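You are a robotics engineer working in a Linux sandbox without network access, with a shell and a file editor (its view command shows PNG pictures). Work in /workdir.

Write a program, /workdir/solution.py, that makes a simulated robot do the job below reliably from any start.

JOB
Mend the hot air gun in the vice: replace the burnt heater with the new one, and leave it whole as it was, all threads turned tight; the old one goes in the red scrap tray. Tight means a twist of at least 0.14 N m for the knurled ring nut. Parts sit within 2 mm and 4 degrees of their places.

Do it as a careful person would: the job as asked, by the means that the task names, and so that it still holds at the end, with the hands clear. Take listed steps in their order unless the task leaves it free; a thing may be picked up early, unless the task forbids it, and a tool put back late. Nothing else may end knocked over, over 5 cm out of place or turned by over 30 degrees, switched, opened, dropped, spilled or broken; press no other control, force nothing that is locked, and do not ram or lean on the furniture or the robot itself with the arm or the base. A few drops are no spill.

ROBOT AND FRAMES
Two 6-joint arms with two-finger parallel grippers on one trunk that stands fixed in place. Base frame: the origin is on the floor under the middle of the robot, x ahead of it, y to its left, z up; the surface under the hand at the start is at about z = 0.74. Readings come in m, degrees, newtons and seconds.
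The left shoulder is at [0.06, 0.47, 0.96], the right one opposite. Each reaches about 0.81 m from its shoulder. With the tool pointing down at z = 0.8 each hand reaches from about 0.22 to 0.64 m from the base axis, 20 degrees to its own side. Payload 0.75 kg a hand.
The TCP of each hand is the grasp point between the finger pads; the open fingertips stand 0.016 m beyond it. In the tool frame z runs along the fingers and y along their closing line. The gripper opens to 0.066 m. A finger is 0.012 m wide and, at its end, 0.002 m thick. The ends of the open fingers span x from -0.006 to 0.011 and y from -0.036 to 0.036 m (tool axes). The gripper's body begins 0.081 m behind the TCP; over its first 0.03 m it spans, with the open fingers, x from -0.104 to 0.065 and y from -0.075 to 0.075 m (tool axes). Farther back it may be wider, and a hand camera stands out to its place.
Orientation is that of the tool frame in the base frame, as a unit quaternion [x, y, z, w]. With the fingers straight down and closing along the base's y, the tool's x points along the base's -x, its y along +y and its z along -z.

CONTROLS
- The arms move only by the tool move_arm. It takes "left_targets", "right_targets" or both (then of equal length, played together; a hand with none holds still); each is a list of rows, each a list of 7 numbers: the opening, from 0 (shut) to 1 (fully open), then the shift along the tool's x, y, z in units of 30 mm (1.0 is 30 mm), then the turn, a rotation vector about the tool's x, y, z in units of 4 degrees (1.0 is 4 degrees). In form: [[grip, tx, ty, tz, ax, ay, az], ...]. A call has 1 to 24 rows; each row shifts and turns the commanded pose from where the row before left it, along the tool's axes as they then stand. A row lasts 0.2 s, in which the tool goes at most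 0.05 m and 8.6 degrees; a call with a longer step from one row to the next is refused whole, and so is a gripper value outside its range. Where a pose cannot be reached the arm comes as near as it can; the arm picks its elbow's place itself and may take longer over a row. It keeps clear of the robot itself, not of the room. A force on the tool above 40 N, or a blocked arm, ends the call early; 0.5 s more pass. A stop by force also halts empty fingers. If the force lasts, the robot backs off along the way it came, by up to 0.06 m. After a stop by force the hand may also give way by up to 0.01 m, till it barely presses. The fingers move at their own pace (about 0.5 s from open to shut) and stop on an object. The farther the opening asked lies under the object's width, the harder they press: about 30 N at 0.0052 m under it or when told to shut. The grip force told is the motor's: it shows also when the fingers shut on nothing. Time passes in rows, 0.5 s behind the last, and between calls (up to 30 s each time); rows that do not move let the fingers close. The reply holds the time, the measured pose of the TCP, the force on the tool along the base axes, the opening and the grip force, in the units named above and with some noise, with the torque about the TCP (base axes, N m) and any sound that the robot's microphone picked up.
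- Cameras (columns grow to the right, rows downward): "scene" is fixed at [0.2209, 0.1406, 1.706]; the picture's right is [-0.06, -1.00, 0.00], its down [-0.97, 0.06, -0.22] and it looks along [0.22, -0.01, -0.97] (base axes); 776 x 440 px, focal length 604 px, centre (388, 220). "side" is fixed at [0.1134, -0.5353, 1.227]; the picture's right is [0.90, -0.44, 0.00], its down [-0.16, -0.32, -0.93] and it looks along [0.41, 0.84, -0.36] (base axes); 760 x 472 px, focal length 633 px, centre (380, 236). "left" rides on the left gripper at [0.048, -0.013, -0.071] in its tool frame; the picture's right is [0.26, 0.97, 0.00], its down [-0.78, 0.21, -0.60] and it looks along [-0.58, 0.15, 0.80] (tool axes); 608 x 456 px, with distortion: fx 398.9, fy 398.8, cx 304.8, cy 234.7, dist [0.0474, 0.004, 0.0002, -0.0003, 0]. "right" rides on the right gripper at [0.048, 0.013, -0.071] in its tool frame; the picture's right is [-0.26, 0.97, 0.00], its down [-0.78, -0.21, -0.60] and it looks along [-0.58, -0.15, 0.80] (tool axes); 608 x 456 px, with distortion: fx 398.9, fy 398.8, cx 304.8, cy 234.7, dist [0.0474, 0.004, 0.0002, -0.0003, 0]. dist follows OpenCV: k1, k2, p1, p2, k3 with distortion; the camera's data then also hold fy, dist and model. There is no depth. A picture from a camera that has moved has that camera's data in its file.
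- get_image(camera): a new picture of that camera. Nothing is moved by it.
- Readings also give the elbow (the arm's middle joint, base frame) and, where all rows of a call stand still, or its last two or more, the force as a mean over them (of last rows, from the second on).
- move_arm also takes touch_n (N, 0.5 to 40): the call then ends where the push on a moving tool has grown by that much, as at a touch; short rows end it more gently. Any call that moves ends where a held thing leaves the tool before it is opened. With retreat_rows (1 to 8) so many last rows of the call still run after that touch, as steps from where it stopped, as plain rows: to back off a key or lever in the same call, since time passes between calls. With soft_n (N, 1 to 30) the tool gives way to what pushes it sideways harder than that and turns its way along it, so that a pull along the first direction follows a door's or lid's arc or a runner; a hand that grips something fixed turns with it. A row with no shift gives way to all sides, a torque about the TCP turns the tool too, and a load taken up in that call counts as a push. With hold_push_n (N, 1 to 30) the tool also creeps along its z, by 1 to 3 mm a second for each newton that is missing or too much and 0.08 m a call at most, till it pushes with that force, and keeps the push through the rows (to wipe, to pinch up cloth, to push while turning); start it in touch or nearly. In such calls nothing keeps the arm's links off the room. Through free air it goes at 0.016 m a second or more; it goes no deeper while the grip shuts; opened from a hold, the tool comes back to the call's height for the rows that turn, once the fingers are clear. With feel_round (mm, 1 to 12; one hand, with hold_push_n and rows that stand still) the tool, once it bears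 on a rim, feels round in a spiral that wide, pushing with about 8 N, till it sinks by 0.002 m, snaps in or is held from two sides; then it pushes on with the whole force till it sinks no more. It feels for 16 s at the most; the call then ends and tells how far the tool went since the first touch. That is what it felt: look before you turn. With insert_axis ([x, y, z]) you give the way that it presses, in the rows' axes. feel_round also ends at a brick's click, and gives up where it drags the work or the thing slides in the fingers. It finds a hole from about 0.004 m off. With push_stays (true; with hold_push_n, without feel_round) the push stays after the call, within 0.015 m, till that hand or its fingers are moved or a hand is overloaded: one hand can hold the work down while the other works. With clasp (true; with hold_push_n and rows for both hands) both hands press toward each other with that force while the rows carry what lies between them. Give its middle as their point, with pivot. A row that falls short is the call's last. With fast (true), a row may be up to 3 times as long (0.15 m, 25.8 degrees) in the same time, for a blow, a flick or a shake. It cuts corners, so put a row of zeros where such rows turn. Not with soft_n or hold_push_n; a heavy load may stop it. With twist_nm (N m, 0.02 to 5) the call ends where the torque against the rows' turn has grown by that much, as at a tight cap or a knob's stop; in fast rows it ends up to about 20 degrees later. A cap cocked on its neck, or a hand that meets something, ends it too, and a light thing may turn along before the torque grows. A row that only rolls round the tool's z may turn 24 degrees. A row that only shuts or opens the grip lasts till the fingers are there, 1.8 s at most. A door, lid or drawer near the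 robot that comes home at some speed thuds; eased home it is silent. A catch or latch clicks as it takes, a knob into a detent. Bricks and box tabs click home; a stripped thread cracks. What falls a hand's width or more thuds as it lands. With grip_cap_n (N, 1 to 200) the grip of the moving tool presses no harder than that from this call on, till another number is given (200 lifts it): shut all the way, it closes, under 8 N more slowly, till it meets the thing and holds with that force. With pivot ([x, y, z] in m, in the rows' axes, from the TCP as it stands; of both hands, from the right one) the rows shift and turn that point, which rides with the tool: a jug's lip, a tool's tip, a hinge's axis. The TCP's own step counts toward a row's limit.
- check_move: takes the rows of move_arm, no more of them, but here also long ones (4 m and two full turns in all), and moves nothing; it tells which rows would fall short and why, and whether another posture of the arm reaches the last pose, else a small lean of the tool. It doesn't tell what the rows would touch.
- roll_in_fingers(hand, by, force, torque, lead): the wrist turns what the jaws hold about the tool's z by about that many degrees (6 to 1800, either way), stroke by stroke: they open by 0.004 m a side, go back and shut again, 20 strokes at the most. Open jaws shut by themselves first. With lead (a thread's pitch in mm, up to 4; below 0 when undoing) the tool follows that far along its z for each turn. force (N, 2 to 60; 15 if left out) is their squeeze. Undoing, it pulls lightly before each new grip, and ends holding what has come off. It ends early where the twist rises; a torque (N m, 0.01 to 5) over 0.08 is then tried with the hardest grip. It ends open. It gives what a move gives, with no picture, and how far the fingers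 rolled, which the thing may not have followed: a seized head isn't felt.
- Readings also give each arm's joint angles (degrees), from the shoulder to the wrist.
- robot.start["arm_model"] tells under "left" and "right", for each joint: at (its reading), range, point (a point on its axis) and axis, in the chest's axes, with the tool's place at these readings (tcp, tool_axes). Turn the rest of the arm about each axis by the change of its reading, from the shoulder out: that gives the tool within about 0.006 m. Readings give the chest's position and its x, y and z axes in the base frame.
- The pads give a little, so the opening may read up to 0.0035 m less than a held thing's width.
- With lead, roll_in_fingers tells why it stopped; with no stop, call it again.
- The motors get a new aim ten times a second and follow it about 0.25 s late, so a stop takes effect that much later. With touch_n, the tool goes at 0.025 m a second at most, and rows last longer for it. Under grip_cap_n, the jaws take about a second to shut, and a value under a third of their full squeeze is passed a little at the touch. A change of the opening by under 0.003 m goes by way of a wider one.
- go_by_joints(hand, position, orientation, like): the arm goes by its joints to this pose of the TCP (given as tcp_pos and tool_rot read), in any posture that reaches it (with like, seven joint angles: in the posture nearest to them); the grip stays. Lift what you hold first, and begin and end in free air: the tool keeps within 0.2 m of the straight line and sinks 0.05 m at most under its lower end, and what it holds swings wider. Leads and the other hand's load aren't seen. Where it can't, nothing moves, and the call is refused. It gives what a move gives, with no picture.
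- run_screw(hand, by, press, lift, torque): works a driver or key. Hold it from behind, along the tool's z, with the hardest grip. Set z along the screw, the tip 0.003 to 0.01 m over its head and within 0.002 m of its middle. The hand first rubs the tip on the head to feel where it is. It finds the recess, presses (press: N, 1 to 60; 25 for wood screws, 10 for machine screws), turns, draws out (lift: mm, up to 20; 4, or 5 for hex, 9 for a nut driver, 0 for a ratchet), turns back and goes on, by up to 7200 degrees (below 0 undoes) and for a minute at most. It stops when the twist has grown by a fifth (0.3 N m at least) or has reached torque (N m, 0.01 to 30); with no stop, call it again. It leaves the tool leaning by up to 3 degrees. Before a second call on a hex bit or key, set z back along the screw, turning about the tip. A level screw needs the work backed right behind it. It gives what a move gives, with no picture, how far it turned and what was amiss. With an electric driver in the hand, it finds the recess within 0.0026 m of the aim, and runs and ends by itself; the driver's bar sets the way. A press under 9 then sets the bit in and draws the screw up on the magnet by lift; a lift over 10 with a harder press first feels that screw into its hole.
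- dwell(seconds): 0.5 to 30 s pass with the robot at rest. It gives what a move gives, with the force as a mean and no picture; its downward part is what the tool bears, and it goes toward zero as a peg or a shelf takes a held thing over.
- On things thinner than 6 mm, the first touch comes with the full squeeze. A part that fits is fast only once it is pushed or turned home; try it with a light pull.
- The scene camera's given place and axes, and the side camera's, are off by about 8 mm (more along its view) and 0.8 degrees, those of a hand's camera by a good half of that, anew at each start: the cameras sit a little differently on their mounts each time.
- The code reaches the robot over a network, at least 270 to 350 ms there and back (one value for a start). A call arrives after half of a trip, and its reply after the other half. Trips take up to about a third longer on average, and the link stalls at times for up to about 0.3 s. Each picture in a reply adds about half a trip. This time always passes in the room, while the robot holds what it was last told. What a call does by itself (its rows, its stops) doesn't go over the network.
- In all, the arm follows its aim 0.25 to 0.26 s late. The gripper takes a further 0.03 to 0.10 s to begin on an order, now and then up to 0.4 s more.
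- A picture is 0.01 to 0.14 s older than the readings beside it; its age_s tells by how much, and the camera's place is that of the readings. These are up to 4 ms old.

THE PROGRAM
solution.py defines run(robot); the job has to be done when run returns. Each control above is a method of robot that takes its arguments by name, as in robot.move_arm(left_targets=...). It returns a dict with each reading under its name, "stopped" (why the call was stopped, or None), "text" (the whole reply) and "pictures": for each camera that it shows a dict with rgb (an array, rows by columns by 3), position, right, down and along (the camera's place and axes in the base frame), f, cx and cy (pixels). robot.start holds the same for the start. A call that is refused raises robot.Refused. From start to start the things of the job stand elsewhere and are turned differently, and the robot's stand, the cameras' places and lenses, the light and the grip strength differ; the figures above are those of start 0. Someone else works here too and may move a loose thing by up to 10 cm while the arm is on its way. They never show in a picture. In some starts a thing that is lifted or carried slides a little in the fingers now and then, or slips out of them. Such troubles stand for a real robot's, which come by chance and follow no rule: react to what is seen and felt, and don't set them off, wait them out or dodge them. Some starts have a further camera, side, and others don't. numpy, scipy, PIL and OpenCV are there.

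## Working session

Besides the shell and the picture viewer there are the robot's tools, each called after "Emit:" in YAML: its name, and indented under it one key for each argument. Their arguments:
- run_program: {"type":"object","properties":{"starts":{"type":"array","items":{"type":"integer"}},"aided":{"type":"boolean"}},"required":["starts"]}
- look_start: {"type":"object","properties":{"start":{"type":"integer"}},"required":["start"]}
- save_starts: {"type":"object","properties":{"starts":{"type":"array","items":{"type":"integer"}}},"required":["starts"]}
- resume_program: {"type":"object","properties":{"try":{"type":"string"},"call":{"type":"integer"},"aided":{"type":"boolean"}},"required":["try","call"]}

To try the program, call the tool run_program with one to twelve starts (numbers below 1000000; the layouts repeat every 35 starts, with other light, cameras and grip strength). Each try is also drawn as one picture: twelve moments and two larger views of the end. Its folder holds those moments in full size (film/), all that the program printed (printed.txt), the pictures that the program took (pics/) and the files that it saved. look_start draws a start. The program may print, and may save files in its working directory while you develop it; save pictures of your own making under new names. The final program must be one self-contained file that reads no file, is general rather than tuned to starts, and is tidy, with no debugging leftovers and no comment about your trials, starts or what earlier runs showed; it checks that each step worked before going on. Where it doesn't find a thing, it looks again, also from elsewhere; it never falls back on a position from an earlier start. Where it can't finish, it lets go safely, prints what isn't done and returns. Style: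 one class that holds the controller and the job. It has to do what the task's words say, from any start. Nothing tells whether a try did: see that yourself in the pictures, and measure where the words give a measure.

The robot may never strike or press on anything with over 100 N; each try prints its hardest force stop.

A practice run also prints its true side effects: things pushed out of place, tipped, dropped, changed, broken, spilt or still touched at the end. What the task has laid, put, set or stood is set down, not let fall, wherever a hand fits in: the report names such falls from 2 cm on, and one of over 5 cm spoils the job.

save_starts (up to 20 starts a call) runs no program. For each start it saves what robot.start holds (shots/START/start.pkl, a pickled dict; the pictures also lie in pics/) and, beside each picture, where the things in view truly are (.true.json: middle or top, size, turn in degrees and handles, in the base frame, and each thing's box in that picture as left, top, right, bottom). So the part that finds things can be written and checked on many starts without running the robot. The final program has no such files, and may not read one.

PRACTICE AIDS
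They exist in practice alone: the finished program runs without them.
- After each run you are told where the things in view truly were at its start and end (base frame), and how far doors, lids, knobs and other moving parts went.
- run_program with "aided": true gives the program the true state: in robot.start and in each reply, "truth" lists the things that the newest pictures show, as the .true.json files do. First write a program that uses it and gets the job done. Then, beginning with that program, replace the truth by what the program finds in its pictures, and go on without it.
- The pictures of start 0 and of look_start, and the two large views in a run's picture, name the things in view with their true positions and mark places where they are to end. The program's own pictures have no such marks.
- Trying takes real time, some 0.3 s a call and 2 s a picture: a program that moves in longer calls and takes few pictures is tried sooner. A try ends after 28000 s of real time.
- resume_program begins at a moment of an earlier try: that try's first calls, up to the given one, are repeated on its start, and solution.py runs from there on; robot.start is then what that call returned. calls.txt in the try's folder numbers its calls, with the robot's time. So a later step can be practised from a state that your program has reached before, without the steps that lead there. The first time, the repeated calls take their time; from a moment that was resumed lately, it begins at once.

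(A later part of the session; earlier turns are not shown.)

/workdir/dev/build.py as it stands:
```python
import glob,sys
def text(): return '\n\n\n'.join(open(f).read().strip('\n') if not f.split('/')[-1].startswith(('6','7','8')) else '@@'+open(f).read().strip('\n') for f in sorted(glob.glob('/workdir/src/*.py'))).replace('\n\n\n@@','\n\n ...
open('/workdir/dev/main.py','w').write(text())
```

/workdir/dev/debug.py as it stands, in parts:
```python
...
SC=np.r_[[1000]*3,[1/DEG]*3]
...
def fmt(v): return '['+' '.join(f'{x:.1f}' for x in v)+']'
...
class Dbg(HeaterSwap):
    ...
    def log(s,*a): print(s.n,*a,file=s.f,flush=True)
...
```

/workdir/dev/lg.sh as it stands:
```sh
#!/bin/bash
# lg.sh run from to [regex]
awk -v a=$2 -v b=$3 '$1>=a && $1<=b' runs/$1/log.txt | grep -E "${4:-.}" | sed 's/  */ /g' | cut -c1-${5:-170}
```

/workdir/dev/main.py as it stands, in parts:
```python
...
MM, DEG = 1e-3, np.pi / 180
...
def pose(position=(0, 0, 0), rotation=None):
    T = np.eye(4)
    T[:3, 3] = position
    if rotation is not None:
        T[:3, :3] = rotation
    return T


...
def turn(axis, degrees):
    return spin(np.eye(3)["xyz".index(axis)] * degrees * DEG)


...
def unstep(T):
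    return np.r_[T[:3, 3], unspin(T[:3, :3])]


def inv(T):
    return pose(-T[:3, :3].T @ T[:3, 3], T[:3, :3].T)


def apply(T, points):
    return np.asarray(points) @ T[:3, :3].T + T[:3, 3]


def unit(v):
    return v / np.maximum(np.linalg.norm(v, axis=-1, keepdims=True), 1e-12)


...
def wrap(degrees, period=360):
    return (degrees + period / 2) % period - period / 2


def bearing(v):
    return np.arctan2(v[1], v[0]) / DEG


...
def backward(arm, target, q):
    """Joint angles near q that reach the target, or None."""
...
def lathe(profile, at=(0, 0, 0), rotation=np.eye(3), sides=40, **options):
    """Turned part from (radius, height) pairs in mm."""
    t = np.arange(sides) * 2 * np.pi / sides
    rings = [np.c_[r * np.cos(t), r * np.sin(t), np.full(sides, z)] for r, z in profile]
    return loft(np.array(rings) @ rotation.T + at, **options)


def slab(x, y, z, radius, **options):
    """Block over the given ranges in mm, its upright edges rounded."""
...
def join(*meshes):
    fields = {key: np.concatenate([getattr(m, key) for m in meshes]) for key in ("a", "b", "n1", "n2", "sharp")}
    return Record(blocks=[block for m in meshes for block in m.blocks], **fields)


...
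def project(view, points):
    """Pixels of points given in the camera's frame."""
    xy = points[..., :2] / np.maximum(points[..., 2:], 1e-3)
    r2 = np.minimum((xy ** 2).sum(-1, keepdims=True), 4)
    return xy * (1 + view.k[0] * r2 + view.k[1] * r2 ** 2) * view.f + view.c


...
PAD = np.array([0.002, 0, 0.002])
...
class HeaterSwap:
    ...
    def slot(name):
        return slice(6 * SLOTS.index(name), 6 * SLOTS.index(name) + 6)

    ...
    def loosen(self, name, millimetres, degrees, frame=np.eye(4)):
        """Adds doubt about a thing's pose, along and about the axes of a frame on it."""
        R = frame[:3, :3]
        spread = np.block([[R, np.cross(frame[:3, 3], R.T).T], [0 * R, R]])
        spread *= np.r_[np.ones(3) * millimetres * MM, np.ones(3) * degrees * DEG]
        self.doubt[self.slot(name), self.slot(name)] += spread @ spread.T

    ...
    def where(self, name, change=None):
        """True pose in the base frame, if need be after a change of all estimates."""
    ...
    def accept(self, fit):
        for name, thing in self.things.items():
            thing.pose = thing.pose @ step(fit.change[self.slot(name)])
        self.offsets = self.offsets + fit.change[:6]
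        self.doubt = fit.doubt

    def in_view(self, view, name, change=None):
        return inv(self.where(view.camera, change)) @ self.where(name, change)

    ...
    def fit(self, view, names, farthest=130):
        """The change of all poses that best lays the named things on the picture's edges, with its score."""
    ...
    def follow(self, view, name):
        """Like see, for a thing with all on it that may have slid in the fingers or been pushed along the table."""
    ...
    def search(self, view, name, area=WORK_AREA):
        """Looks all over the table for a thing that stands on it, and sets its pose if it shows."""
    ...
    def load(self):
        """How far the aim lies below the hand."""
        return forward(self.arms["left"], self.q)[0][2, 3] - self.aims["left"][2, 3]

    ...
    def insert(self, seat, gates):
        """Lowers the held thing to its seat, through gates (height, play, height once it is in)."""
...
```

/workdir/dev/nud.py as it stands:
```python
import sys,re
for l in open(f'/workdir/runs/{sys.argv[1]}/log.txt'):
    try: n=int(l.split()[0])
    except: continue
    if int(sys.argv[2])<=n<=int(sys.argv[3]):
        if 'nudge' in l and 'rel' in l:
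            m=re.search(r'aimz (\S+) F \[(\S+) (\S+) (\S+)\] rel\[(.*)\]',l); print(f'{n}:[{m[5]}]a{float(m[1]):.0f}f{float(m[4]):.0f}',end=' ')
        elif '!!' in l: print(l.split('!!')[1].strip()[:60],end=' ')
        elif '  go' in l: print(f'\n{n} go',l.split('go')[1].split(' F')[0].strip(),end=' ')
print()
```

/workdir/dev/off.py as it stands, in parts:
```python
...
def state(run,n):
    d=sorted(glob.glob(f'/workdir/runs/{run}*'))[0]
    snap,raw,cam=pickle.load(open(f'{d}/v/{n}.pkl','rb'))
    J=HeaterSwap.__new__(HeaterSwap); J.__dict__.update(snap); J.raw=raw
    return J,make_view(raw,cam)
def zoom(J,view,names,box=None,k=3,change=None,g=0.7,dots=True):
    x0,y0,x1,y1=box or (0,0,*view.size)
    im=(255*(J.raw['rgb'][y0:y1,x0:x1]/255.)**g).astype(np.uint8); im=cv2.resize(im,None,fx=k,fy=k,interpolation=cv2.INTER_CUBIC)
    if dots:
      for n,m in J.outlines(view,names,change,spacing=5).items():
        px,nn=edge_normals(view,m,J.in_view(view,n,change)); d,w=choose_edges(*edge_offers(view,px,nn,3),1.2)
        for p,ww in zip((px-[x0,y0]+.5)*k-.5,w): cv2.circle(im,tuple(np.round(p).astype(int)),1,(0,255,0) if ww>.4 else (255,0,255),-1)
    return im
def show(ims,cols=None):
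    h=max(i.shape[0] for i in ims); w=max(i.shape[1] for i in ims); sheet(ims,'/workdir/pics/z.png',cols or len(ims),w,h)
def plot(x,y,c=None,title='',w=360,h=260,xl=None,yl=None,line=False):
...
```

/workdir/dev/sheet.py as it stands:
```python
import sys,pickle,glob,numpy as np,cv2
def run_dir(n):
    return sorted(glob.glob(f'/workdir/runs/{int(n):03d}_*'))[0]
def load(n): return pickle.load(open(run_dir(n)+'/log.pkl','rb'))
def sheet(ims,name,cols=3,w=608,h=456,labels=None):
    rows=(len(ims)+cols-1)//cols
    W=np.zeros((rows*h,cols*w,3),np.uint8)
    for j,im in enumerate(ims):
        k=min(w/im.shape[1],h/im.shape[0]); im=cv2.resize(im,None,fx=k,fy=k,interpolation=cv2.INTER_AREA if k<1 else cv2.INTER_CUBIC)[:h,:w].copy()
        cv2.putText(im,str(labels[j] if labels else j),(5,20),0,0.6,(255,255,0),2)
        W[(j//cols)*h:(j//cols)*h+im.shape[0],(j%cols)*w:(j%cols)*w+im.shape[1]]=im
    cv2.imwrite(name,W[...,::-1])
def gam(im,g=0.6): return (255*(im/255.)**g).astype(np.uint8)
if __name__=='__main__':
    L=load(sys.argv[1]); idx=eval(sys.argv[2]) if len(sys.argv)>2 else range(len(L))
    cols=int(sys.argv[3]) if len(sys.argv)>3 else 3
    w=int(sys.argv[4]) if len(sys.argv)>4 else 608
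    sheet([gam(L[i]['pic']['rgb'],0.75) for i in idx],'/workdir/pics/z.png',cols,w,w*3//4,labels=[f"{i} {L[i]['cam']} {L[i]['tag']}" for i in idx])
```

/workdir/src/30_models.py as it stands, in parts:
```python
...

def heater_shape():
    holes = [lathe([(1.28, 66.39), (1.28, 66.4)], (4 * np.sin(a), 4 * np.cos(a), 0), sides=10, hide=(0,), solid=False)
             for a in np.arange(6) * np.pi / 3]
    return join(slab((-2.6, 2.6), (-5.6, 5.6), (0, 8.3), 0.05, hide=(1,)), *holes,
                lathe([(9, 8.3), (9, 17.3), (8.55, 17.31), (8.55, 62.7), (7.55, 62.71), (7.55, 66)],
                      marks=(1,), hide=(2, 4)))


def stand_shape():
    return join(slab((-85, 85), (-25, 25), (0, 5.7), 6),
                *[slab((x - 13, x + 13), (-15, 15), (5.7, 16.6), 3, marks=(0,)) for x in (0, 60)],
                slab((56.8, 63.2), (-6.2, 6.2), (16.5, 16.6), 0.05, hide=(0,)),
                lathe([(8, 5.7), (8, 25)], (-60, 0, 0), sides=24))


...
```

```bash
cd /workdir; dev/lg.sh 022_start5 78 112 'fol|go|grip|TROUB' 200; python3 dev/nud.py 022_start5 95 230 | cut -c1-1500
```

```text
78 fol OK 0.38/0.64/0.64/0.64/0.60/0.63/0.64 WIDE n253 s2 old:0.66 D[0.1 0.4 -0.5 -0.9 0.8 -3.0] old[-1.1 1.9 -1.0]y21 t48.1/48 H[-3.9 -0.1 -56.4]
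78 fol OK 0.81/0.81 n225 s0 tray:0.82 D[0.1 0.2 -0.6 -1.1 0.9 -2.3] tray[-0.9 2.0 -0.0]y0 t0.0/0 
79 go [513.3 338.9 804.9] h-86 t52 err [0.5 -1.5 -2.1] 0.6 5s F [-2.8 -0.3 0.1]
80 fol OK 0.65/0.65/0.65/0.63/0.65/0.65/0.59 n253 s0 old:0.66 D[0.1 0.2 -0.6 -1.1 0.9 -2.3] old[-0.5 2.9 0.3]y24 t50.0/50 H[-4.0 -0.1 -56.4]
80 fol OK 0.82/0.81 n279 s0 tray:0.83 D[0.1 0.2 -0.6 -1.2 0.8 -2.2] tray[-0.6 2.2 -0.0]y0 t0.0/0 
81 go [513.6 339.1 785.0] h-87 t52 err [2.2 -2.5 1.8] 0.3 5s F [-1.5 0.0 1.5]
84 go [515.2 336.9 846.3] h-87 t52 err [1.8 -0.9 0.8] 0.5 3s F [-0.4 0.4 1.9]
86 go [516.7 336.0 887.7] h-87 t52 err [1.7 -0.1 -0.2] 0.2 3s F [0.8 0.7 1.5]
87 go [410.3 46.4 887.7] h-48 t0 err [1.1 0.3 -2.0] 0.6 5s F [4.3 -4.7 2.9]
88 fol OK 0.78/0.78 n438 s1 stand:0.80 new:0.74 D[0.1 0.5 -0.8 -0.8 1.2 -3.0] stand[-1.2 2.3 0.0]y0 t0.0/0 new[-1.1 2.3 -0.4]y0 t0.1/0 
90 go [462.9 28.9 851.9] h-48 t12 err [-1.4 2.2 -7.0] 1.1 3s F [2.4 -3.0 0.4]
91 fol OK 0.79/0.79 n537 s0 stand:0.82 new:0.76 D[0.1 0.5 -0.8 -0.8 1.2 -3.1] stand[-1.2 2.4 0.0]y0 t0.0/0 new[-1.2 2.5 -0.4]y0 t0.1/0 
92 go [469.8 21.3 803.0] h-48 t12 err [0.4 0.4 -1.4] 0.4 4s F [-0.8 1.9 1.5]
93 fol OK 0.77/0.77 n676 s1 stand:0.81 new:0.71 D[0.1 0.5 -0.8 -1.0 1.2 -2.9] stand[-1.1 2.2 0.0]y0 t0.0/0 new[-1.2 2.2 -0.4]y-0 t0.2/0 
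93 go [469.8 21.1 803.0] h-48 t12 err [-0.1 0.2 -2.0] 0.5 0s F [-0.8 1.9 1.5]
94 grip 0.0162 23.8
95 go [470.1 21.9 831.0] h-48 t11 err [-0.2 0.5 -1.0] 0.6 3s F [-4.3 5.3 0.9]
96 fol OK 0.66/0.65/0.65/0.66/0.65/0.65/0.65 n262 s1 new:0.67 D[0.1 0.5 -0.8 -1.0 1.2 -2.9] new[-0.5 2.2 -0.6]y-1 t1.5/1 H[-11.6 -0.1 -51.2]
97 go [469.8 22.4 923.5] h-48 t11 err [0.4 0.7 -8.4] 1.2 5s F [6.7 -5.8 1.7]
98 go [505.0 157.2 923.5] h-22 t13 err [-0.0 0.6 -0.8] 0.3 3s F [-4.8 3.4 -0.9]
99 fol OK 0.60/0.66/0.61/0.66/0.65/0.66/0.63 WIDE n262 s1 new:0.67 D[0.1 0.5 -0.8 -1.0 1.2 -2.9] new[-1.0 2.3 -0.1]y-8 t1.1/1 H[-11.6 -0.1 -51.3]
99 fol OK 0.74 n468 s1 vice:0.75 D[-0.0 0.5 -0.7 -0.9 1.0 -3.0] 
100 go [505.9 157.0 908.6] h-22 t11 err [0.6 -0.2 -1.9] 0.4 5s F [0.5 -0.1 0.9]
101 fol OK 0.66/0.66/0.66/0.60/0.64/0.65/0.51 n265 s0 new:0.67 D[-0.0 0.5 -0.7 -0.9 1.0 -3.0] new[-0.4 2.2 0.3]y-8 t0.3/0 H[-11.6 -0.1 -51.2]
101 fol OK 0.72 n543 s0 vice:0.73 D[-0.0 0.4 -0.6 -0.8 0.9 -3.0] 
103 fol OK 0.65/0.65/0.65/0.64/0.62/0.54/0.51 n265 s0 new:0.66 D[-0.0 0.4 -0.6 -0.8 0.9 -3.0] new[0.2 2.6 -0.0]y-8 t0.2/0 H[-11.5 -0.1 -51.2]
103 fol OK 0.73 n547 s0 vice:0.74 D[0.0 0.4 -0.6 -0.8 0.9 -3.0] 
105 fol OK 0.65/0.65/0.65/0.63/0.65/0.54/0.53 n267 s0 new:0.66 D[0.0 0.4 -0.6 -0.8 0.9 -3.0] new[-0.2 3.4 -0.6]y-8 t0.1/0 H[-11.5 -0.1 -51.2]
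105 fol OK 0.73 n553 s0 vice:0.74 D[0.0 0.4 -0.5 -0.8 0.8 -3.0] 
107 fol OK 0.65/0.64/0.64/0.63/0.65/0.56/0.53 n267 s0 new:0.66 D[0.0 0.4 -0.5 -0.8 0.8 -3.0] new[-0.4 2.5 -0.3]y-8 t0.2/1 H[-11.5 -0.1 -51.2]
107 fol OK 0.74 n561 s0 vice:0.74 D[0.0 0.4 -0.5 -0.9 0.8 -2.9] 
108 fol OK 0.65/0.64/0.64/0.63/0.65/0.55/0.56 n267 s0 new:0.66 D[0.0 0.4 -0.5 -0.9 0.8 -2.9] new[-0.3 2.7 -0.8]y-8 t0.2/1 H[-11.5 -0.1 -51.2]
108 fol OK 0.73 n565 s0 vice:0.73 D[-0.0 0.4 -0.5 -0.9 0.8 -2.9] 
110 fol OK 0.65/0.65/0.65/0.62/0.64/0.56/0.53 n267 s0 new:0.66 D[-0.0 0.4 -0.5 -0.9 0.8 -2.9] new[-0.5 2.2 -0.5]y-8 t0.1/0 H[-11.5 -0.1 -51.2]
110 fol OK 0.74 n566 s0 vice:0.75 D[-0.0 0.4 -0.5 -0.9 0.8 -3.0] 
112 fol OK 0.65/0.66/0.66/0.62/0.63/0.53/0.65 n264 s0 new:0.66 D[-0.0 0.4 -0.5 -0.9 0.8 -3.0] new[0.1 2.8 -0.6]y-8 t0.1/0 H[-11.5 -0.1 -51.2]
112 fol OK 0.72 n565 s0 vice:0.73 D[-0.0 0.4 -0.5 -0.9 0.8 -3.0] 

95 go [470.1 21.9 831.0] h-48 t11 err [-0.2 0.5 -1.0] 0.6 3s 
97 go [469.8 22.4 923.5] h-48 t11 err [0.4 0.7 -8.4] 1.2 5s 
98 go [505.0 157.2 923.5] h-22 t13 err [-0.0 0.6 -0.8] 0.3 3s 
100 go [505.9 157.0 908.6] h-22 t11 err [0.6 -0.2 -1.9] 0.4 5s 102:[0.4 -0.2 111.0]a-0f2 104:[-0.3 -0.2 110.2]a-1f-0 106:[-0.1 -0.2 109.8]a-2f2 109:[0.5 -0.0 107.5]a-3f2 111:[0.4 0.3 104.6]a-3f5 113:[0.4 0.2 104.5]a-6f5 115:[0.4 -0.1 104.4]a-9f8 117:[0.7 -0.2 104.1]a-12f12 119:[0.9 -0.2 104.0]a-14f16 121:[0.8 -0.1 104.1]a-14f16 123:[0.3 0.7 104.9]a-0f3 125:[-0.4 1.0 105.4]a-0f-0 127:[-0.2 1.0 105.5]a-1f0 129:[0.1 0.8 105.6]a-1f1 132:[0.6 0.0 104.6]a-3f3 134:[0.8 -0.4 104.2]a-5f11 136:[0.7 -0.3 104.2]a-8f13 138:[0.3 -0.2 104.5]a-11f12 140:[0.5 -0.3 104.5]a-14f14 142:[0.2 -0.3 104.6]a-14f13 144:[-0.1 0.9 105.3]a-0f3 146:[-0.1 -0.3 106.7]a-1f1 148:[0.5 -0.5 106.2]a-1f0 151:[0.2 0.4 104.8]a-3f3 153:[0.3 -0.7 104.7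]a-6f6 155:[1.6 -1.1 104.5]a-8f14 157:[1.6 -0.5 104.6]a-11f13 159:[0.6 -0.6 104.6]a-14f14 161:[0.7 -0.5 104.9]a-14f11 163:[0.6 -0.5 105.2]a0f1 165:[0.9 0.2 104.9]a1f7 167:[0.4 0.6 105.1]a0f4 169:[0.6 0.4 105.3]a0f6 171:[0.5 0.7 105.2]a0f4 173:[0.2 0.9 105.5]a0f-0 176:[0.2 0.8 105.2]a-3f5 178:[0.7 0.2 104.8]a-5f10 180:[0.4 -0.5 104.8]a-8f10 182:[0.3 -0.6 104.8]a-11f13 184:[0.2 0.1 104.8]a-14f12 186:[0.2 0.7 104.8]a-14f12 188:[0.1 0.8 105.0]a-14f8 190:[-0.3 1.0 105.3]a0f0 193:[-0.1 1.1 105.4]a-3f-1 195:[0.0 1.0 105.3]a-6f4 197:[0.2 0.9 105.1]a-8f5 199:[0.3 1.1 105.0]a-11f7 201:[0.3 0.9 104.8]a-14f13 203:[-0.3 1.3 105.4]a0f1 205:[0.0 1.1 107.3]a-2f0 207:[0.2 0.6 107.2]a-2f2 209:[-0.4 0.1 106.5]a-1f1 211:[-0.7 -0.3 106.1]a-1f-0 213:[-0.6 -0.4 106.0]a-1f0 216:[-0.1 -0.6 105.9
230 go [505.4 156.8 936.9] h-15 t16 err [0.4 -0.4 2.0] 0.3 5s 
```

```bash
cd /workdir; cat > /tmp/f4.py <<'E'
import sys,time; sys.path.insert(0,'/workdir/dev')
from off import *
ims=[]
for n in (93,96,99,101,110):
    J,v=state('022_start5',n); t=J.truth['new heater']
    H=J.where('hand'); T=J.where('new')
    print(n,'truth',t['yaw'],t['centre'],t['tilt'],'est yaw',round(wrap(bearing(T[:3,0])-90,180),1),'hand',round(bearing(H[:3,1])-90,1), fmt(unstep(pose(rotation=np.diag([-1.,1,-1]))@J.things['new'].pose)*SC))
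    if n in(96,99,110): ims.append(zoom(J,v,['new'],(230,60,430,330),3))
    if n==99: ims.append(zoom(J,v,['new'],(230,60,430,330),3,dots=False))
show(ims)
E
python3 /tmp/f4.py; for s in 17 14 1 2 3 6 7; do grep -E 'fol.* new:.* H\[' runs/022_start$s/log.txt | grep -oE '\]y-?[0-9]+' | tr -d ']y' | tr '\n' ' '; echo; done
```

```text
93 truth -115.0 [0.47, 0.02, 0.782] 0 est yaw 65.1 hand -47.7 [-0.0 0.0 -8.6 0.1 179.9 0.1]
96 truth -115.0 [0.47, 0.021, 0.811] 1 est yaw 64.5 hand -48.1 [-11.3 0.0 -51.2 1.9 11.1 22.6]
99 truth -83.0 [0.505, 0.156, 0.903] 1 est yaw 90.0 hand -22.7 [-11.6 -0.1 -51.2 2.1 12.5 22.6]
101 truth -82.0 [0.506, 0.155, 0.887] 0 est yaw 89.9 hand -22.1 [-11.6 -0.1 -51.3 2.0 11.4 22.0]
110 truth -82.0 [0.506, 0.155, 0.881] 0 est yaw 89.7 hand -21.7 [-11.5 -0.1 -51.2 2.0 11.3 21.4]
-1 -2 -2 -2 -2 -2 -2 -2 -2 -2 -2 -3 
0 1 1 1 2 1 1 1 1 1 1 1 1 
1 0 1 1 1 1 2 2 2 2 1 1 1 
-1 -1 -1 -1 -0 -0 -0 -0 -0 0 0 0 -1 -1 -1 -1 -1 -1 -1 -1 -1 -1 -1 -1 0 -1 
-0 1 1 1 1 1 1 1 1 0 -0 
-0 -0 -0 -0 -0 -0 -0 -0 -0 -0 -0 -0 
0 1 2 2 1 1 1 1 1 1 0 1 
```

View /workdir/pics/z.png

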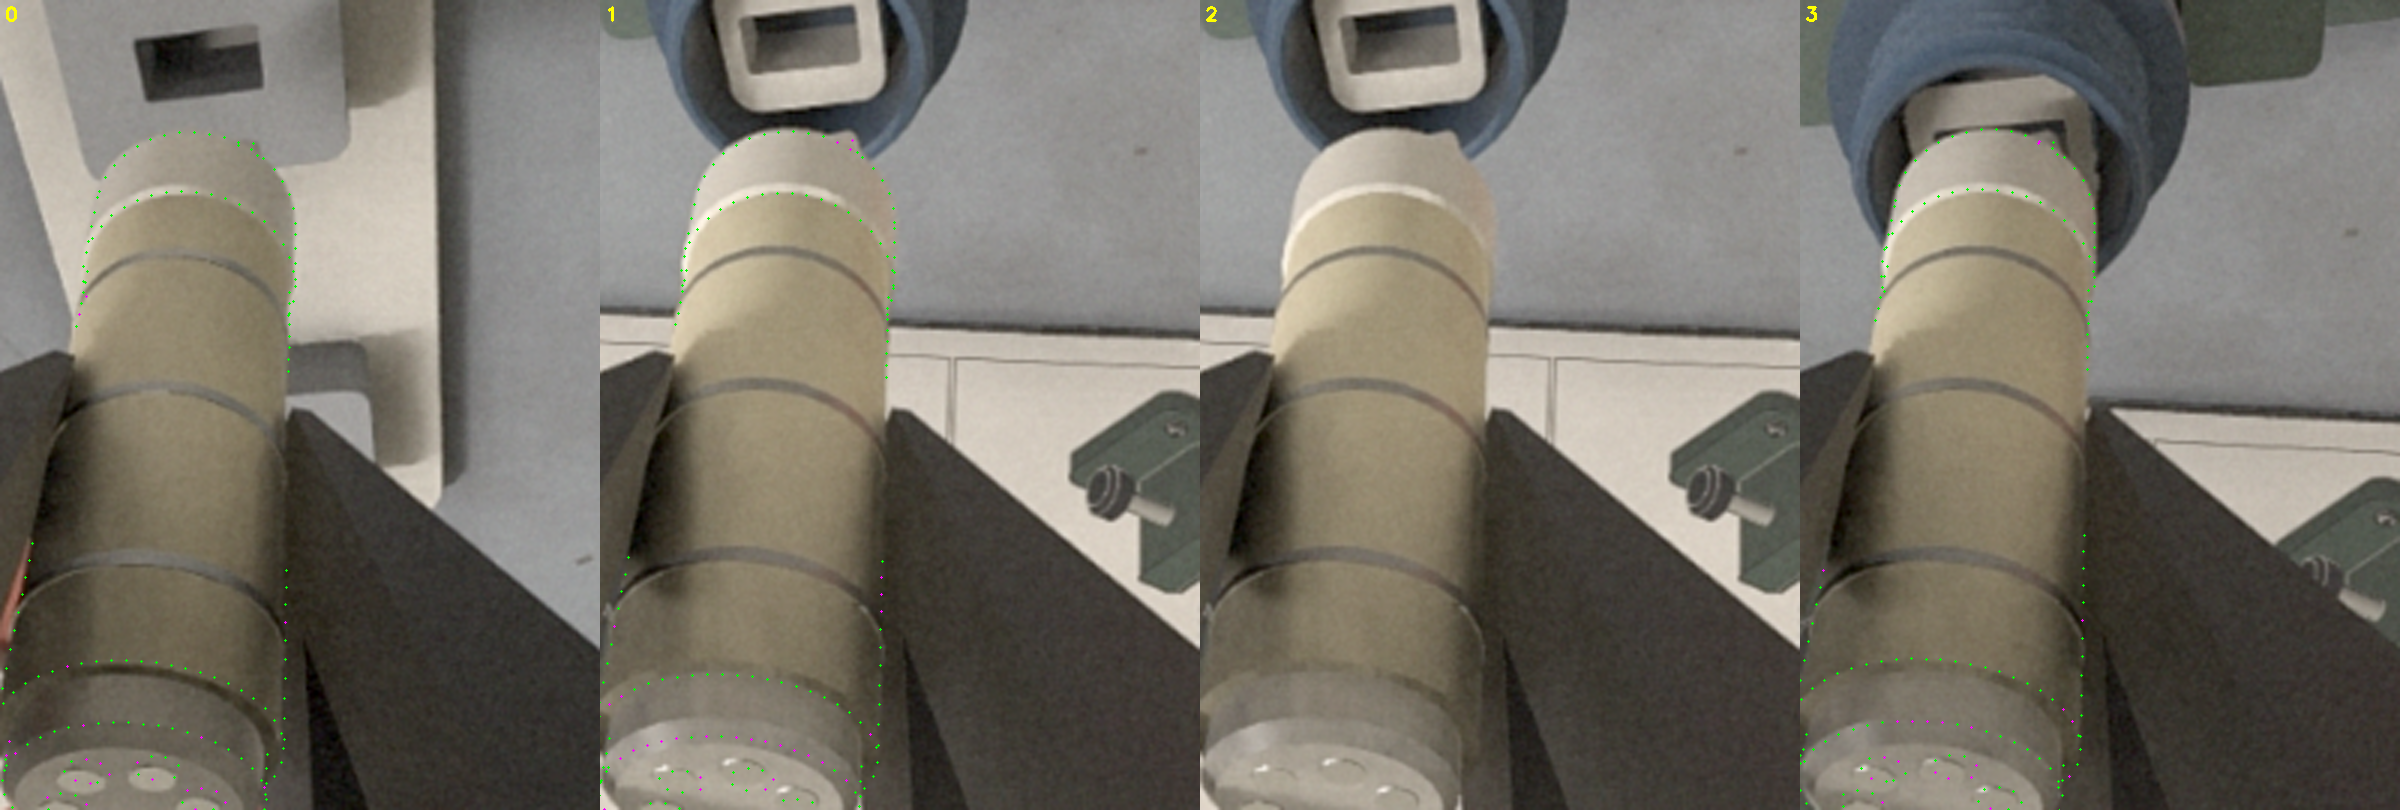

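```bash
cd /workdir; for s in 17 14 1 2 3 5 6 7; do echo -n "$s: "; awk '$1<240' runs/022_start$s/log.txt | grep -E 'fol.* H\[' | python3 -c "
import sys,re,numpy as np
last=None
for l in sys.stdin:
    h=np.array(re.search(r'H\[(.*)\]',l)[1].split(),float); name=re.search(r's\d+ (\w+):',l)[1]
    if last is not None and last[0]==name and np.linalg.norm(h-last[1])>1.2: print(l.split()[0],name,(h-last[1]).round(1),end='; ')
    last=name,h
print()"; done
cat > /tmp/f5.py <<'E'
import sys,time; sys.path.insert(0,'/workdir/dev')
from off import *
ims=[]
for run,n in (('022_start5',96),('022_start5',99),('022_start6',None),('022_start17',None),('022_start2',None),('022_start7',None)):
    if n is None: n=[int(l.split()[0]) for l in open(f'/workdir/runs/{run}/log.txt') if ' new:' in l and ' H[' in l][2]
    J,v=state(run,n); J.follow(v,'new')
    x,y=project(v,apply(J.in_view(v,'new'),(0,0,0.066))).astype(int)
    ims.append(zoom(J,v,['new'],(x-55,y-50,x+55,y+35),5,dots=len(ims)!=0))
show(ims,3)
E
python3 /tmp/f5.py
```

```text
17: 120 new [-1.8 -0.6  2.7]; 122 new [-1.2  0.2  2.3]; 
14: 
1: 
2: 
3: 183 tube [ 1.3  0.1 -0.5]; 
5: 78 old [-2.2  0.2 -2.3]; 
6: 
7: 
```

View /workdir/pics/z.png

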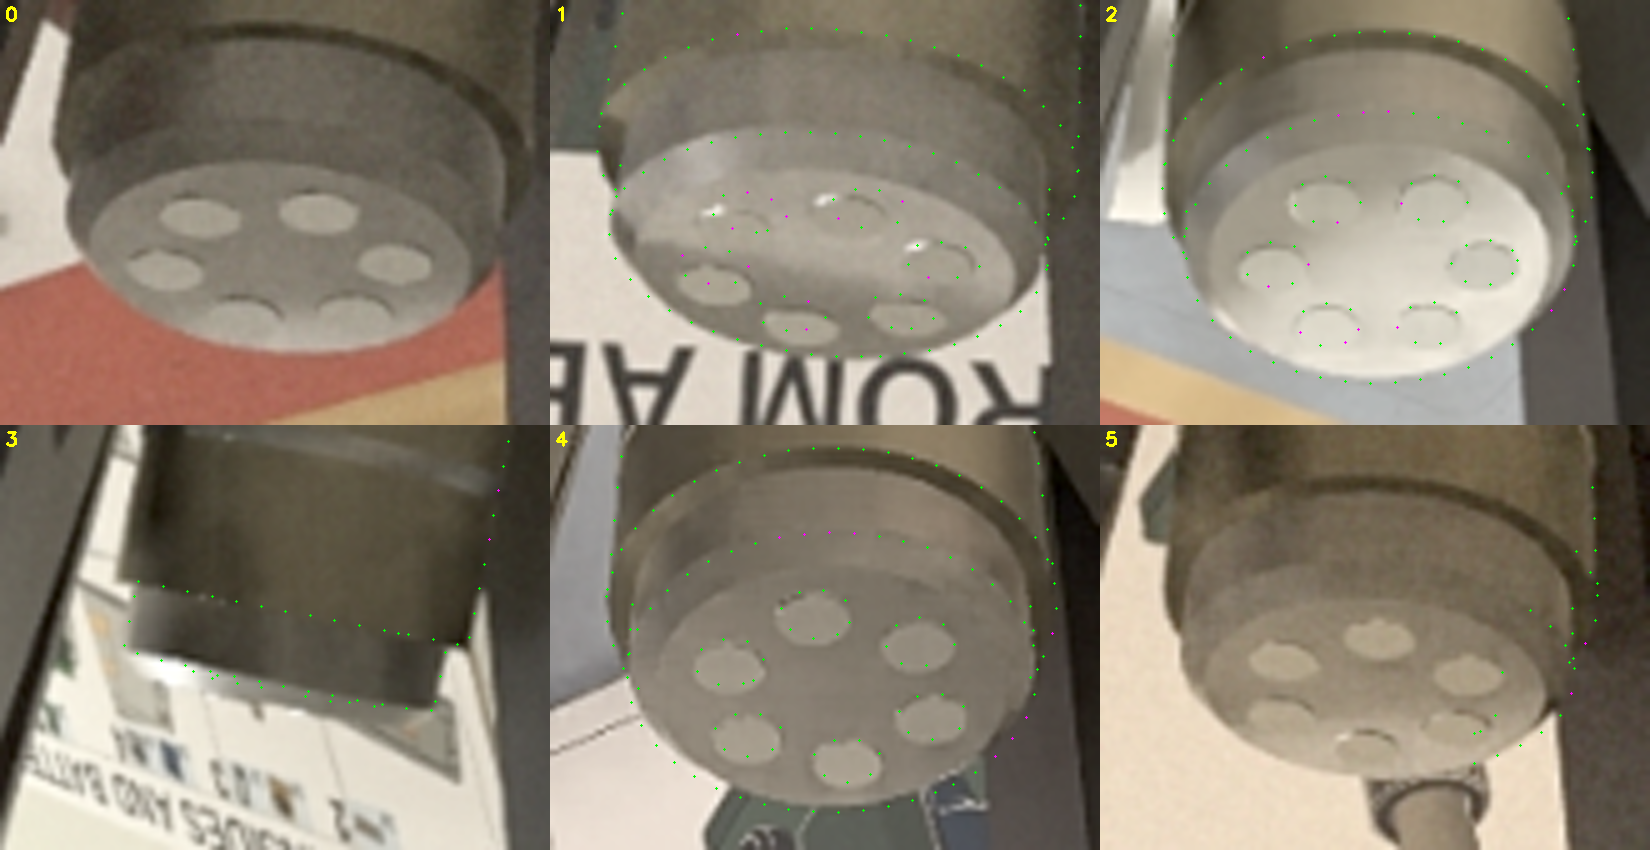

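```bash
cd /workdir; cat > /tmp/ring.py <<'E'
import sys,time; sys.path.insert(0,'/workdir/dev')
from off import *
data=[]
for run in ['021_start0','021_start4','021_start8']+[f'022_start{s}' for s in (1,2,3,6,7,14)]:
    ns=sorted({int(l.split()[0]) for l in open(f'/workdir/runs/{run}/log.txt') if ' new:' in l and ' H[' in l})[:3]
    for n in ns:
        J,v=state(run,n); J.follow(v,'new'); data.append((v,J.in_view(v,'new')))
def resp(rs,zs,half):
    A=np.zeros((len(zs),len(rs)))
    for v,T in data:
        gx,gy=(cv2.Sobel(v.tones,cv2.CV_32F,*o,ksize=3)/8 for o in((1,0),(0,1)))
        e=inv(T)[:3,3]; a=np.arctan2(e[1],e[0])+np.radians(np.linspace(-half,half,41))
        R,Z=np.meshgrid(rs,zs)
        P=lambda a: project(v,apply(T,np.stack([R[...,None]*np.cos(a),R[...,None]*np.sin(a),Z[...,None]+0*a],-1)*MM))
        p=P(a); t=unit(P(a+1e-3)-p); g=p.reshape(-1,41,2).astype(np.float32); t=t.reshape(-1,41,2)
        d=np.linalg.norm(cv2.remap(gx,g,None,1)*t[...,1:]-cv2.remap(gy,g,None,1)*t[...,:1],axis=-1)
        A+=(d**2/(d**2+9)).mean(1).reshape(A.shape)
    return A/len(data)
def peaks(rs,zs,half,k):
    A=resp(rs,zs,half); m=(A==cv2.dilate(A,np.ones((5,5)))); i,j=np.nonzero(m); o=np.argsort(-A[i,j])[:k]
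    print(sorted((round(float(zs[i[q]]),2),round(float(rs[j[q]]),2),round(float(A[i[q],j[q]]),2)) for q in o))
peaks(np.arange(5.5,8.2,.1),np.arange(64,68,.1),178,4)
peaks(np.arange(6,9.2,.1),np.arange(60,68,.1),100,8)
peaks(np.array([8.6]),np.arange(5,62,.1),55,14)
peaks(np.arange(8,9.6,.1),np.arange(5,62,.1),80,14)
E
python3 /tmp/ring.py
```

```text
[(64.0, 5.7, 0.27), (65.7, 7.6, 0.65), (66.5, 6.5, 0.74), (67.5, 5.6, 0.54)]
[(60.9, 6.4, 0.43), (61.7, 7.8, 0.48), (62.7, 7.7, 0.6), (62.7, 8.6, 0.62), (65.6, 7.6, 0.5), (66.5, 6.5, 0.65), (67.1, 8.4, 0.39), (67.9, 6.2, 0.43)]
[(7.5, 8.6, 0.8), (15.5, 8.6, 0.67), (17.1, 8.6, 0.84), (24.0, 8.6, 0.84), (25.7, 8.6, 0.75), (33.6, 8.6, 0.19), (39.0, 8.6, 0.74), (40.5, 8.6, 0.66), (46.2, 8.6, 0.15), (48.2, 8.6, 0.14), (50.0, 8.6, 0.14), (54.2, 8.6, 0.52), (55.4, 8.6, 0.6), (61.9, 8.6, 0.18)]
[(8.4, 9.1, 0.84), (16.5, 9.1, 0.75), (16.9, 8.5, 0.84), (24.1, 8.7, 0.84), (25.1, 8.3, 0.78), (34.2, 8.9, 0.36), (34.8, 9.0, 0.35), (38.7, 8.3, 0.72), (40.1, 8.3, 0.72), (40.3, 9.1, 0.62), (54.0, 8.4, 0.58), (54.7, 8.7, 0.58), (55.6, 8.7, 0.64), (61.9, 8.1, 0.5)]
```

```bash
cd /workdir; python3 - <<'E'
p='/workdir/src/30_models.py'; s=open(p).read(); a=s.index('def heater_shape'); b=s.index('def stand_shape')
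s=s[:a]+'''def heater_shape():
    studs = [lathe([(1.28, 66.59), (1.28, 66.6)], (4 * np.sin(a), 4 * np.cos(a), 0), sides=10, hide=(0,), solid=False)
             for a in np.arange(6) * np.pi / 3]
    wires = [lathe([(8.6, z), (8.6, z + 1.4)], marks=(0, 1), solid=False, hide=(-1,), capped=False) for z in (24.1, 39.1, 54.1)]
    return join(slab((-2.6, 2.6), (-5.6, 5.6), (0, 8.3), 0.05, hide=(1,)), *studs, *wires,
                lathe([(9, 8.3), (9, 16.9), (8.55, 16.91), (8.55, 62.7), (7.55, 62.71), (7.55, 65.6), (6.5, 66.5)],
                      marks=(1, 5, 6), hide=(2, 4)))


'''.replace(', capped=False','')+s[b:]
open(p,'w').write(s)
E
python3 dev/build.py; cat > /tmp/yaw.py <<'E'
import sys,time; sys.path.insert(0,'/workdir/dev')
from off import *
ims=[]
def frames(run): return sorted({int(l.split()[0]) for l in open(f'/workdir/runs/{run}/log.txt') if ' new:' in l and ' H[' in l})
for run in ['021_start0','021_start4','021_start8','021_start24']+[f'022_start{s}' for s in (1,2,3,5,6,7,14,17)]:
  for n in frames(run)[1:3]:
    J,v=state(run,n); th=J.things['new']; t=J.truth.get('new heater'); 
    if not t: continue
    d0=J.doubt.copy(); J.loosen('new',(2,.2,2),(.5,3,0),inv(th.pose)@pose(PAD)); J.accept(J.fit(v,['new'])); start=th.pose.copy(); o=[]
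    for dy in (0,7,-7,14,-14):
        th.pose=start@pose(rotation=turn('z',dy)); J.doubt=d0.copy(); J.loosen('new',(1,.2,1),(.5,1.5,0),inv(th.pose)@pose(PAD)); J.loosen('new',0,(0,0,8))
        f=J.fit(v,['new']); T=J.where('new',f.change); o.append(f"{wrap(bearing(T[:3,0])-90-t['yaw'],180):.0f}({f.score:.2f})")
    print(run[4:],n,f"t{np.degrees(np.arccos(-J.where('hand')[2,2])):.0f}",' '.join(o),f'sd {np.sqrt(f.doubt[J.slot("new"),J.slot("new")][5,5])/DEG:.1f}')
  if run[4:] in('start5','start14','start7','start17'): th.pose=start; ims.append(zoom(J,v,['new'],(230,0,430,400),2))
show(ims)
E
python3 /tmp/yaw.py
```

```text
start0 100 t10 1(0.72) 3(0.71) -0(0.71) 6(0.71) -3(0.71) sd 2.5
start0 102 t10 0(0.72) 2(0.72) -1(0.72) 4(0.72) -3(0.71) sd 2.4
start4 102 t1 1(0.73) 1(0.72) 0(0.72) 1(0.72) -0(0.71) sd 1.9
start4 104 t1 1(0.72) 1(0.72) 0(0.72) 1(0.71) -1(0.71) sd 1.8
start8 104 t0 0(0.76) 1(0.75) -0(0.76) 1(0.76) -1(0.76) sd 1.9
start8 106 t1 -0(0.77) 0(0.76) -0(0.76) 1(0.76) -1(0.76) sd 1.9
start24 98 t1 -1(0.71) 1(0.71) -2(0.70) 3(0.70) -4(0.71) sd 2.2
start24 100 t1 -1(0.72) 1(0.72) -2(0.71) 3(0.71) -4(0.71) sd 2.3
start1 106 t16 1(0.74) 2(0.74) 0(0.74) 2(0.73) -1(0.73) sd 2.0
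start1 108 t16 1(0.74) 2(0.74) 0(0.74) 3(0.73) -0(0.73) sd 2.0
start2 107 t4 0(0.75) 1(0.76) -0(0.75) 1(0.75) -1(0.75) sd 1.8
start2 109 t4 0(0.75) 1(0.75) -0(0.75) 1(0.75) -1(0.74) sd 1.8
start3 98 t25 2(0.73) 3(0.73) 1(0.73) 5(0.72) -0(0.72) sd 2.7
start3 100 t24 1(0.74) 3(0.74) 1(0.73) 5(0.73) -2(0.73) sd 2.8
start5 99 t13 -1(0.73) 1(0.74) -2(0.74) 2(0.74) -14(0.71) sd 2.7
start5 101 t11 -1(0.73) 0(0.74) -3(0.73) 1(0.73) -21(0.70) sd 2.5
start6 99 t4 0(0.75) 1(0.75) -0(0.75) 2(0.74) -2(0.74) sd 2.1
start6 101 t4 1(0.74) 2(0.74) 0(0.74) 2(0.74) -2(0.74) sd 2.2
start7 112 t15 0(0.76) 4(0.75) -2(0.76) 13(0.75) -13(0.75) sd 4.9
start7 114 t16 1(0.75) 7(0.75) -5(0.75) 18(0.75) -11(0.75) sd 4.6
start14 107 t28 3(0.73) 4(0.74) -0(0.72) 6(0.72) -5(0.71) sd 3.5
start14 109 t28 2(0.74) 4(0.74) 1(0.74) 6(0.73) -1(0.73) sd 3.5
start17 103 t53 -4(0.72) 6(0.71) -11(0.72) 14(0.71) -13(0.72) sd 6.6
start17 105 t53 -4(0.71) 5(0.71) -11(0.72) 14(0.71) -14(0.71) sd 6.0
```

View /workdir/pics/z.png

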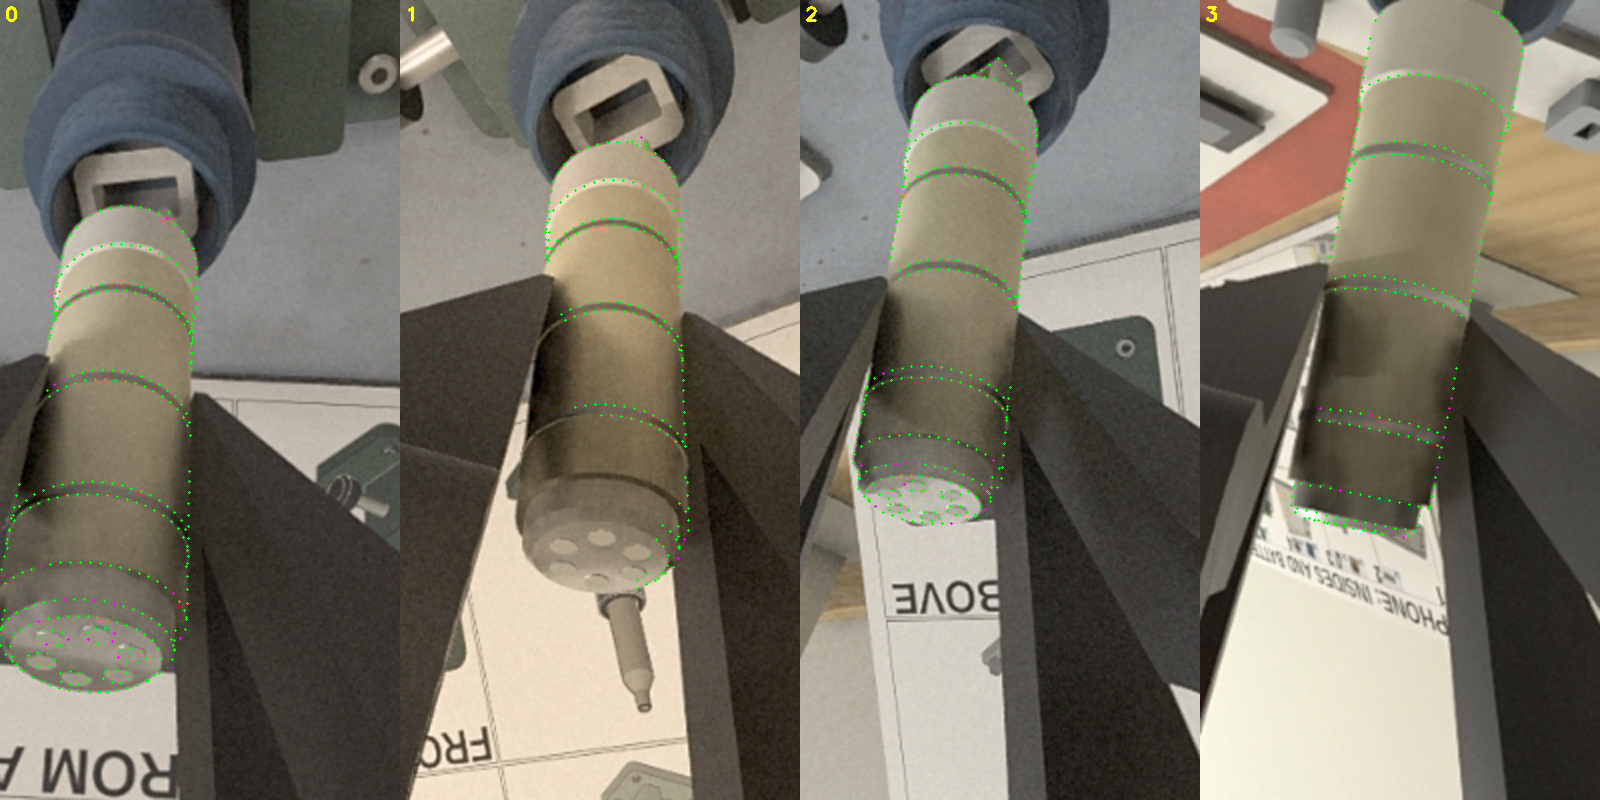

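```bash
cd /workdir; python3 dev/nud.py 022_start2 103 158 | tail -1| cut -c1-1100; python3 dev/nud.py 022_start2 168 234 | tail -1 | cut -c1-1200; python3 dev/nud.py 022_start14 140 193 | tail -1 | cut -c1-1000;  python3 dev/nud.py 022_start7 140 204 | tail -1 | cut -c1-1100; python3 dev/nud.py 022_start17 100 128 | tail -1; grep press runs/022_start17/log.txt
```

```text
108 go [400.9 156.3 904.4] h-54 t4 err [0.7 1.4 -2.4] 0.7 3s 110:[2.6 -0.4 112.7]a-1f2 112:[1.2 1.0 109.7]a-2f1 114:[0.8 0.6 109.2]a-1f1 116:[0.5 0.5 108.9]a-1f0 118:[0.4 0.4 108.6]a-1f0 120:[0.6 0.4 108.0]a-0f1 122:[1.0 0.1 107.1]a1f2 124:[1.0 0.2 106.7]a1f1 126:[0.5 0.7 106.2]a2f2 128:[0.7 0.7 106.0]a2f-1 130:[0.8 0.4 106.1]a2f-0 132:[0.9 0.4 106.0]a2f1 134:[0.8 0.6 105.8]a2f0 136:[1.0 0.5 105.6]a2f-0 138:[0.8 0.8 105.3]a2f2 140:[0.3 0.9 104.9]a3f1 142:[0.3 0.5 105.0]a3f0 144:[0.4 0.4 105.1]a3f0 146:[0.3 0.3 104.9]a3f2 149:[-0.1 -0.0 104.3]a0f5 151:[0.2 -0.4 102.2]a-0f4 153:[0.2 -0.3 100.1]a0f2 None ['heard: snap'] 
180 go [401.8 155.5 969.6] h-42 t1 err [1.0 -0.4 -0.7] 0.7 3s 182:[1.3 0.1 176.8]a-1f4 184:[1.4 0.6 174.2]a-2f0 186:[0.6 0.4 173.6]a-2f1 189:[1.6 0.5 171.9]a-3f3 191:[0.1 0.8 168.2]a-2f3 193:[0.9 0.5 166.0]a-3f2 195:[0.3 1.0 162.8]a-1f2 198:[1.1 0.4 159.9]a-4f1 200:[0.8 0.7 153.9]a-2f3 202:[0.9 0.5 151.5]a-5f3 204:[0.5 0.4 147.9]a-5f4 206:[0.6 0.2 144.0]a-4f4 208:[1.0 -0.0 140.1]a-4f2 210:[0.7 0.3 136.7]a-5f3 212:[0.3 0.2 133.3]a-5f3 214:[0.1 0.2 128.3]a-3f1 216:[0.8 0.1 124.6]a-5f3 218:[0.5 0.3 120.3]a-4f3 220:[0.1 0.1 119.5]a-4f2 223:[0.5 0.1 116.0]a-4f3 225:[0.4 0.1 113.2]a-4f2 227:[0.4 0.2 110.8]a-4f2 229:[0.7 0.2 107.8]a-4f3 
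149 go [503.6 104.0 970.5] h-40 t13 err [0.3 1.2 -1.4] 0.5 4s 151:[-0.8 0.6 172.2]a3f2 154:[-0.1 -0.1 170.0]a1f1 156:[-0.1 0.1 165.7]a2f2 158:[0.3 0.0 164.2]a2f2 161:[-0.3 0.6 157.3]a4f2 163:[0.8 -0.5 156.5]a-0f2 165:[-0.1 0.9 146.6]a5f3 167:[1.3 -1.0 145.5]a1f2 169:[-0.7 0.6 136.4]a5f2 171:[-0.2 0.6 136.9]a0f-2 173:[0.8 -0.3 134.2]a-2f-0 175:[-0.6 0.7 128.9]a-1f3 177:[0.0 0.3 123.6]a-1f-0 179:[-0.2 0.2 118.6]a-0f2 182:[0.2 -0.1 117.1]a-2f1 184:[-0.3 0.6 113.4]a-1f2 186:[0.2 0.3 110.9]a-2f2 188:[-0.0 0.2 107.0]a-1f6 
156 go [455.3 99.8 969.7] h-43 t4 err [2.6 -2.8 -2.8] 0.4 4s 158:[1.4 -1.2 170.0]a6f3 160:[1.3 -0.5 166.5]a10f2 162:[1.3 0.2 160.5]a16f2 166:[1.5 -0.2 154.5]a17f2 168:[0.7 0.6 147.4]a19f1 170:[0.6 0.4 143.1]a18f1 172:[1.1 -0.2 141.9]a14f-0 174:[0.1 0.6 136.1]a15f0 176:[1.2 -0.4 136.6]a10f-2 178:[1.4 -0.4 136.9]a4f-1 180:[0.7 -0.0 134.5]a2f2 182:[0.1 -0.6 133.7]a-2f-2 184:[-0.2 0.7 127.6]a-1f-2 186:[1.0 -0.4 123.9]a-2f2 188:[-0.5 0.9 116.7]a0f3 190:[0.5 0.0 117.2]a-0f-2 193:[-0.1 0.9 114.2]a-0f2 195:[0.3 0.7 111.8]a-1f1 197:[0.7 0.2 109.7]a-2f1 199:[0.8 0.3 108.9]a-3f0 
128 go [446.8 141.0 916.5] h-70 t58 err [-1.9 -0.7 1.3] 0.8 4s 
125   press [(8, 4.6), (11, 7.5), (0, 0.9)] [-0.7 1.1 -3.2] True
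185   press [(9, 9.3), (-1, 5.2)] [-0.0 -0.4 -0.6] True
```

```bash
cd /workdir; cat > /tmp/creep.py <<'E'
import sys; sys.path.insert(0,'/workdir/dev')
from off import *
import re
ims=[]
np.set_printoptions(precision=2)
for st in (7,2,14,3):
    run=f'022_start{st}'
    moves,drives,arm=pickle.load(open(f'/workdir/runs/{run}/moves.pkl','rb'))
    L=open(f'/workdir/runs/{run}/log.txt').read().split('\n')
    nud={int(l.split()[0]) for l in L if ' nudge ' in l and 'rel' in l}
    prev=None; X=[];Y=[];C=[]
    for n,name,aims,s in moves:
        T=pose(s['left_tcp_pos'],Rotation.from_quat(s['left_tool_rot']).as_matrix())
        q=backward(arm,T,np.radians(s['left_joint angles'])[arm.used]); a=backward(arm,aims['left'],q) if q is not None else None
        if n in nud and a is not None and s['left_wrist_force'][2]<5:
            X.append((a-q)/DEG); Y.append((q-prev[0])/DEG); C.append(n)
            if st==7 and 155<n<186: print(n,'lag',((a-q)/DEG)[:5],'moved',((q-prev[0])/DEG)[:5],round(s['clock']-prev[1],1))
        prev=q,s['clock']
    X=np.array(X);Y=np.array(Y)
    ims+=[plot(X[:,j],Y[:,j],C,title=f'{st} j{j+1} moved vs lag',w=340,h=220) for j in (0,1,2,3,4)]
show(ims,5)
E
python3 /tmp/creep.py
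```

```text
158 lag [-0.04 -2.14  2.62  0.08 -1.48] moved [ 0.01 -0.1   1.62 -0.09 -1.12] 3.8
160 lag [-0.03 -2.71  2.99  0.14 -1.85] moved [ 0.01  0.03  0.59 -0.07 -0.48] 3.7
162 lag [-0.01 -3.12  2.57  0.23 -1.43] moved [-0.02 -0.07  1.27 -0.11 -1.16] 3.8
166 lag [-0.01 -3.6   3.22  0.2  -2.03] moved [-0.   -0.12  1.38  0.02 -1.52] 5.6
168 lag [-0.04 -3.36  2.37  0.27 -1.43] moved [ 0.04 -0.36  2.02 -0.05 -1.77] 3.7
170 lag [-0.02 -3.25  2.31  0.24 -1.5 ] moved [-0.01 -0.12  1.04  0.01 -1.16] 3.6
172 lag [-0.03 -2.96  2.52  0.23 -1.6 ] moved [ 0.01 -0.11  0.45 -0.02 -0.7 ] 3.7
174 lag [-0.06 -2.37  1.29  0.23 -0.52] moved [-0.   -0.23  1.52 -0.01 -1.29] 3.8
176 lag [-0.05 -1.8   1.35  0.23 -0.97] moved [-0.02  0.08 -0.23  0.03 -0.11] 3.8
178 lag [-0.01 -1.69  2.14  0.17 -1.16] moved [-0.04 -0.09  0.11  0.06 -0.16] 3.7
180 lag [-0.05 -1.22  1.8   0.23 -0.87] moved [ 0.05  0.04  0.38 -0.07 -0.27] 3.8
182 lag [-0.05 -0.67  1.63  0.03 -0.91] moved [-0.   -0.05  0.24  0.22 -0.27] 3.7
184 lag [-0.08 -0.81  1.67  0.08 -0.95] moved [-0.06  0.57  0.14 -0.02 -0.09] 3.7
```

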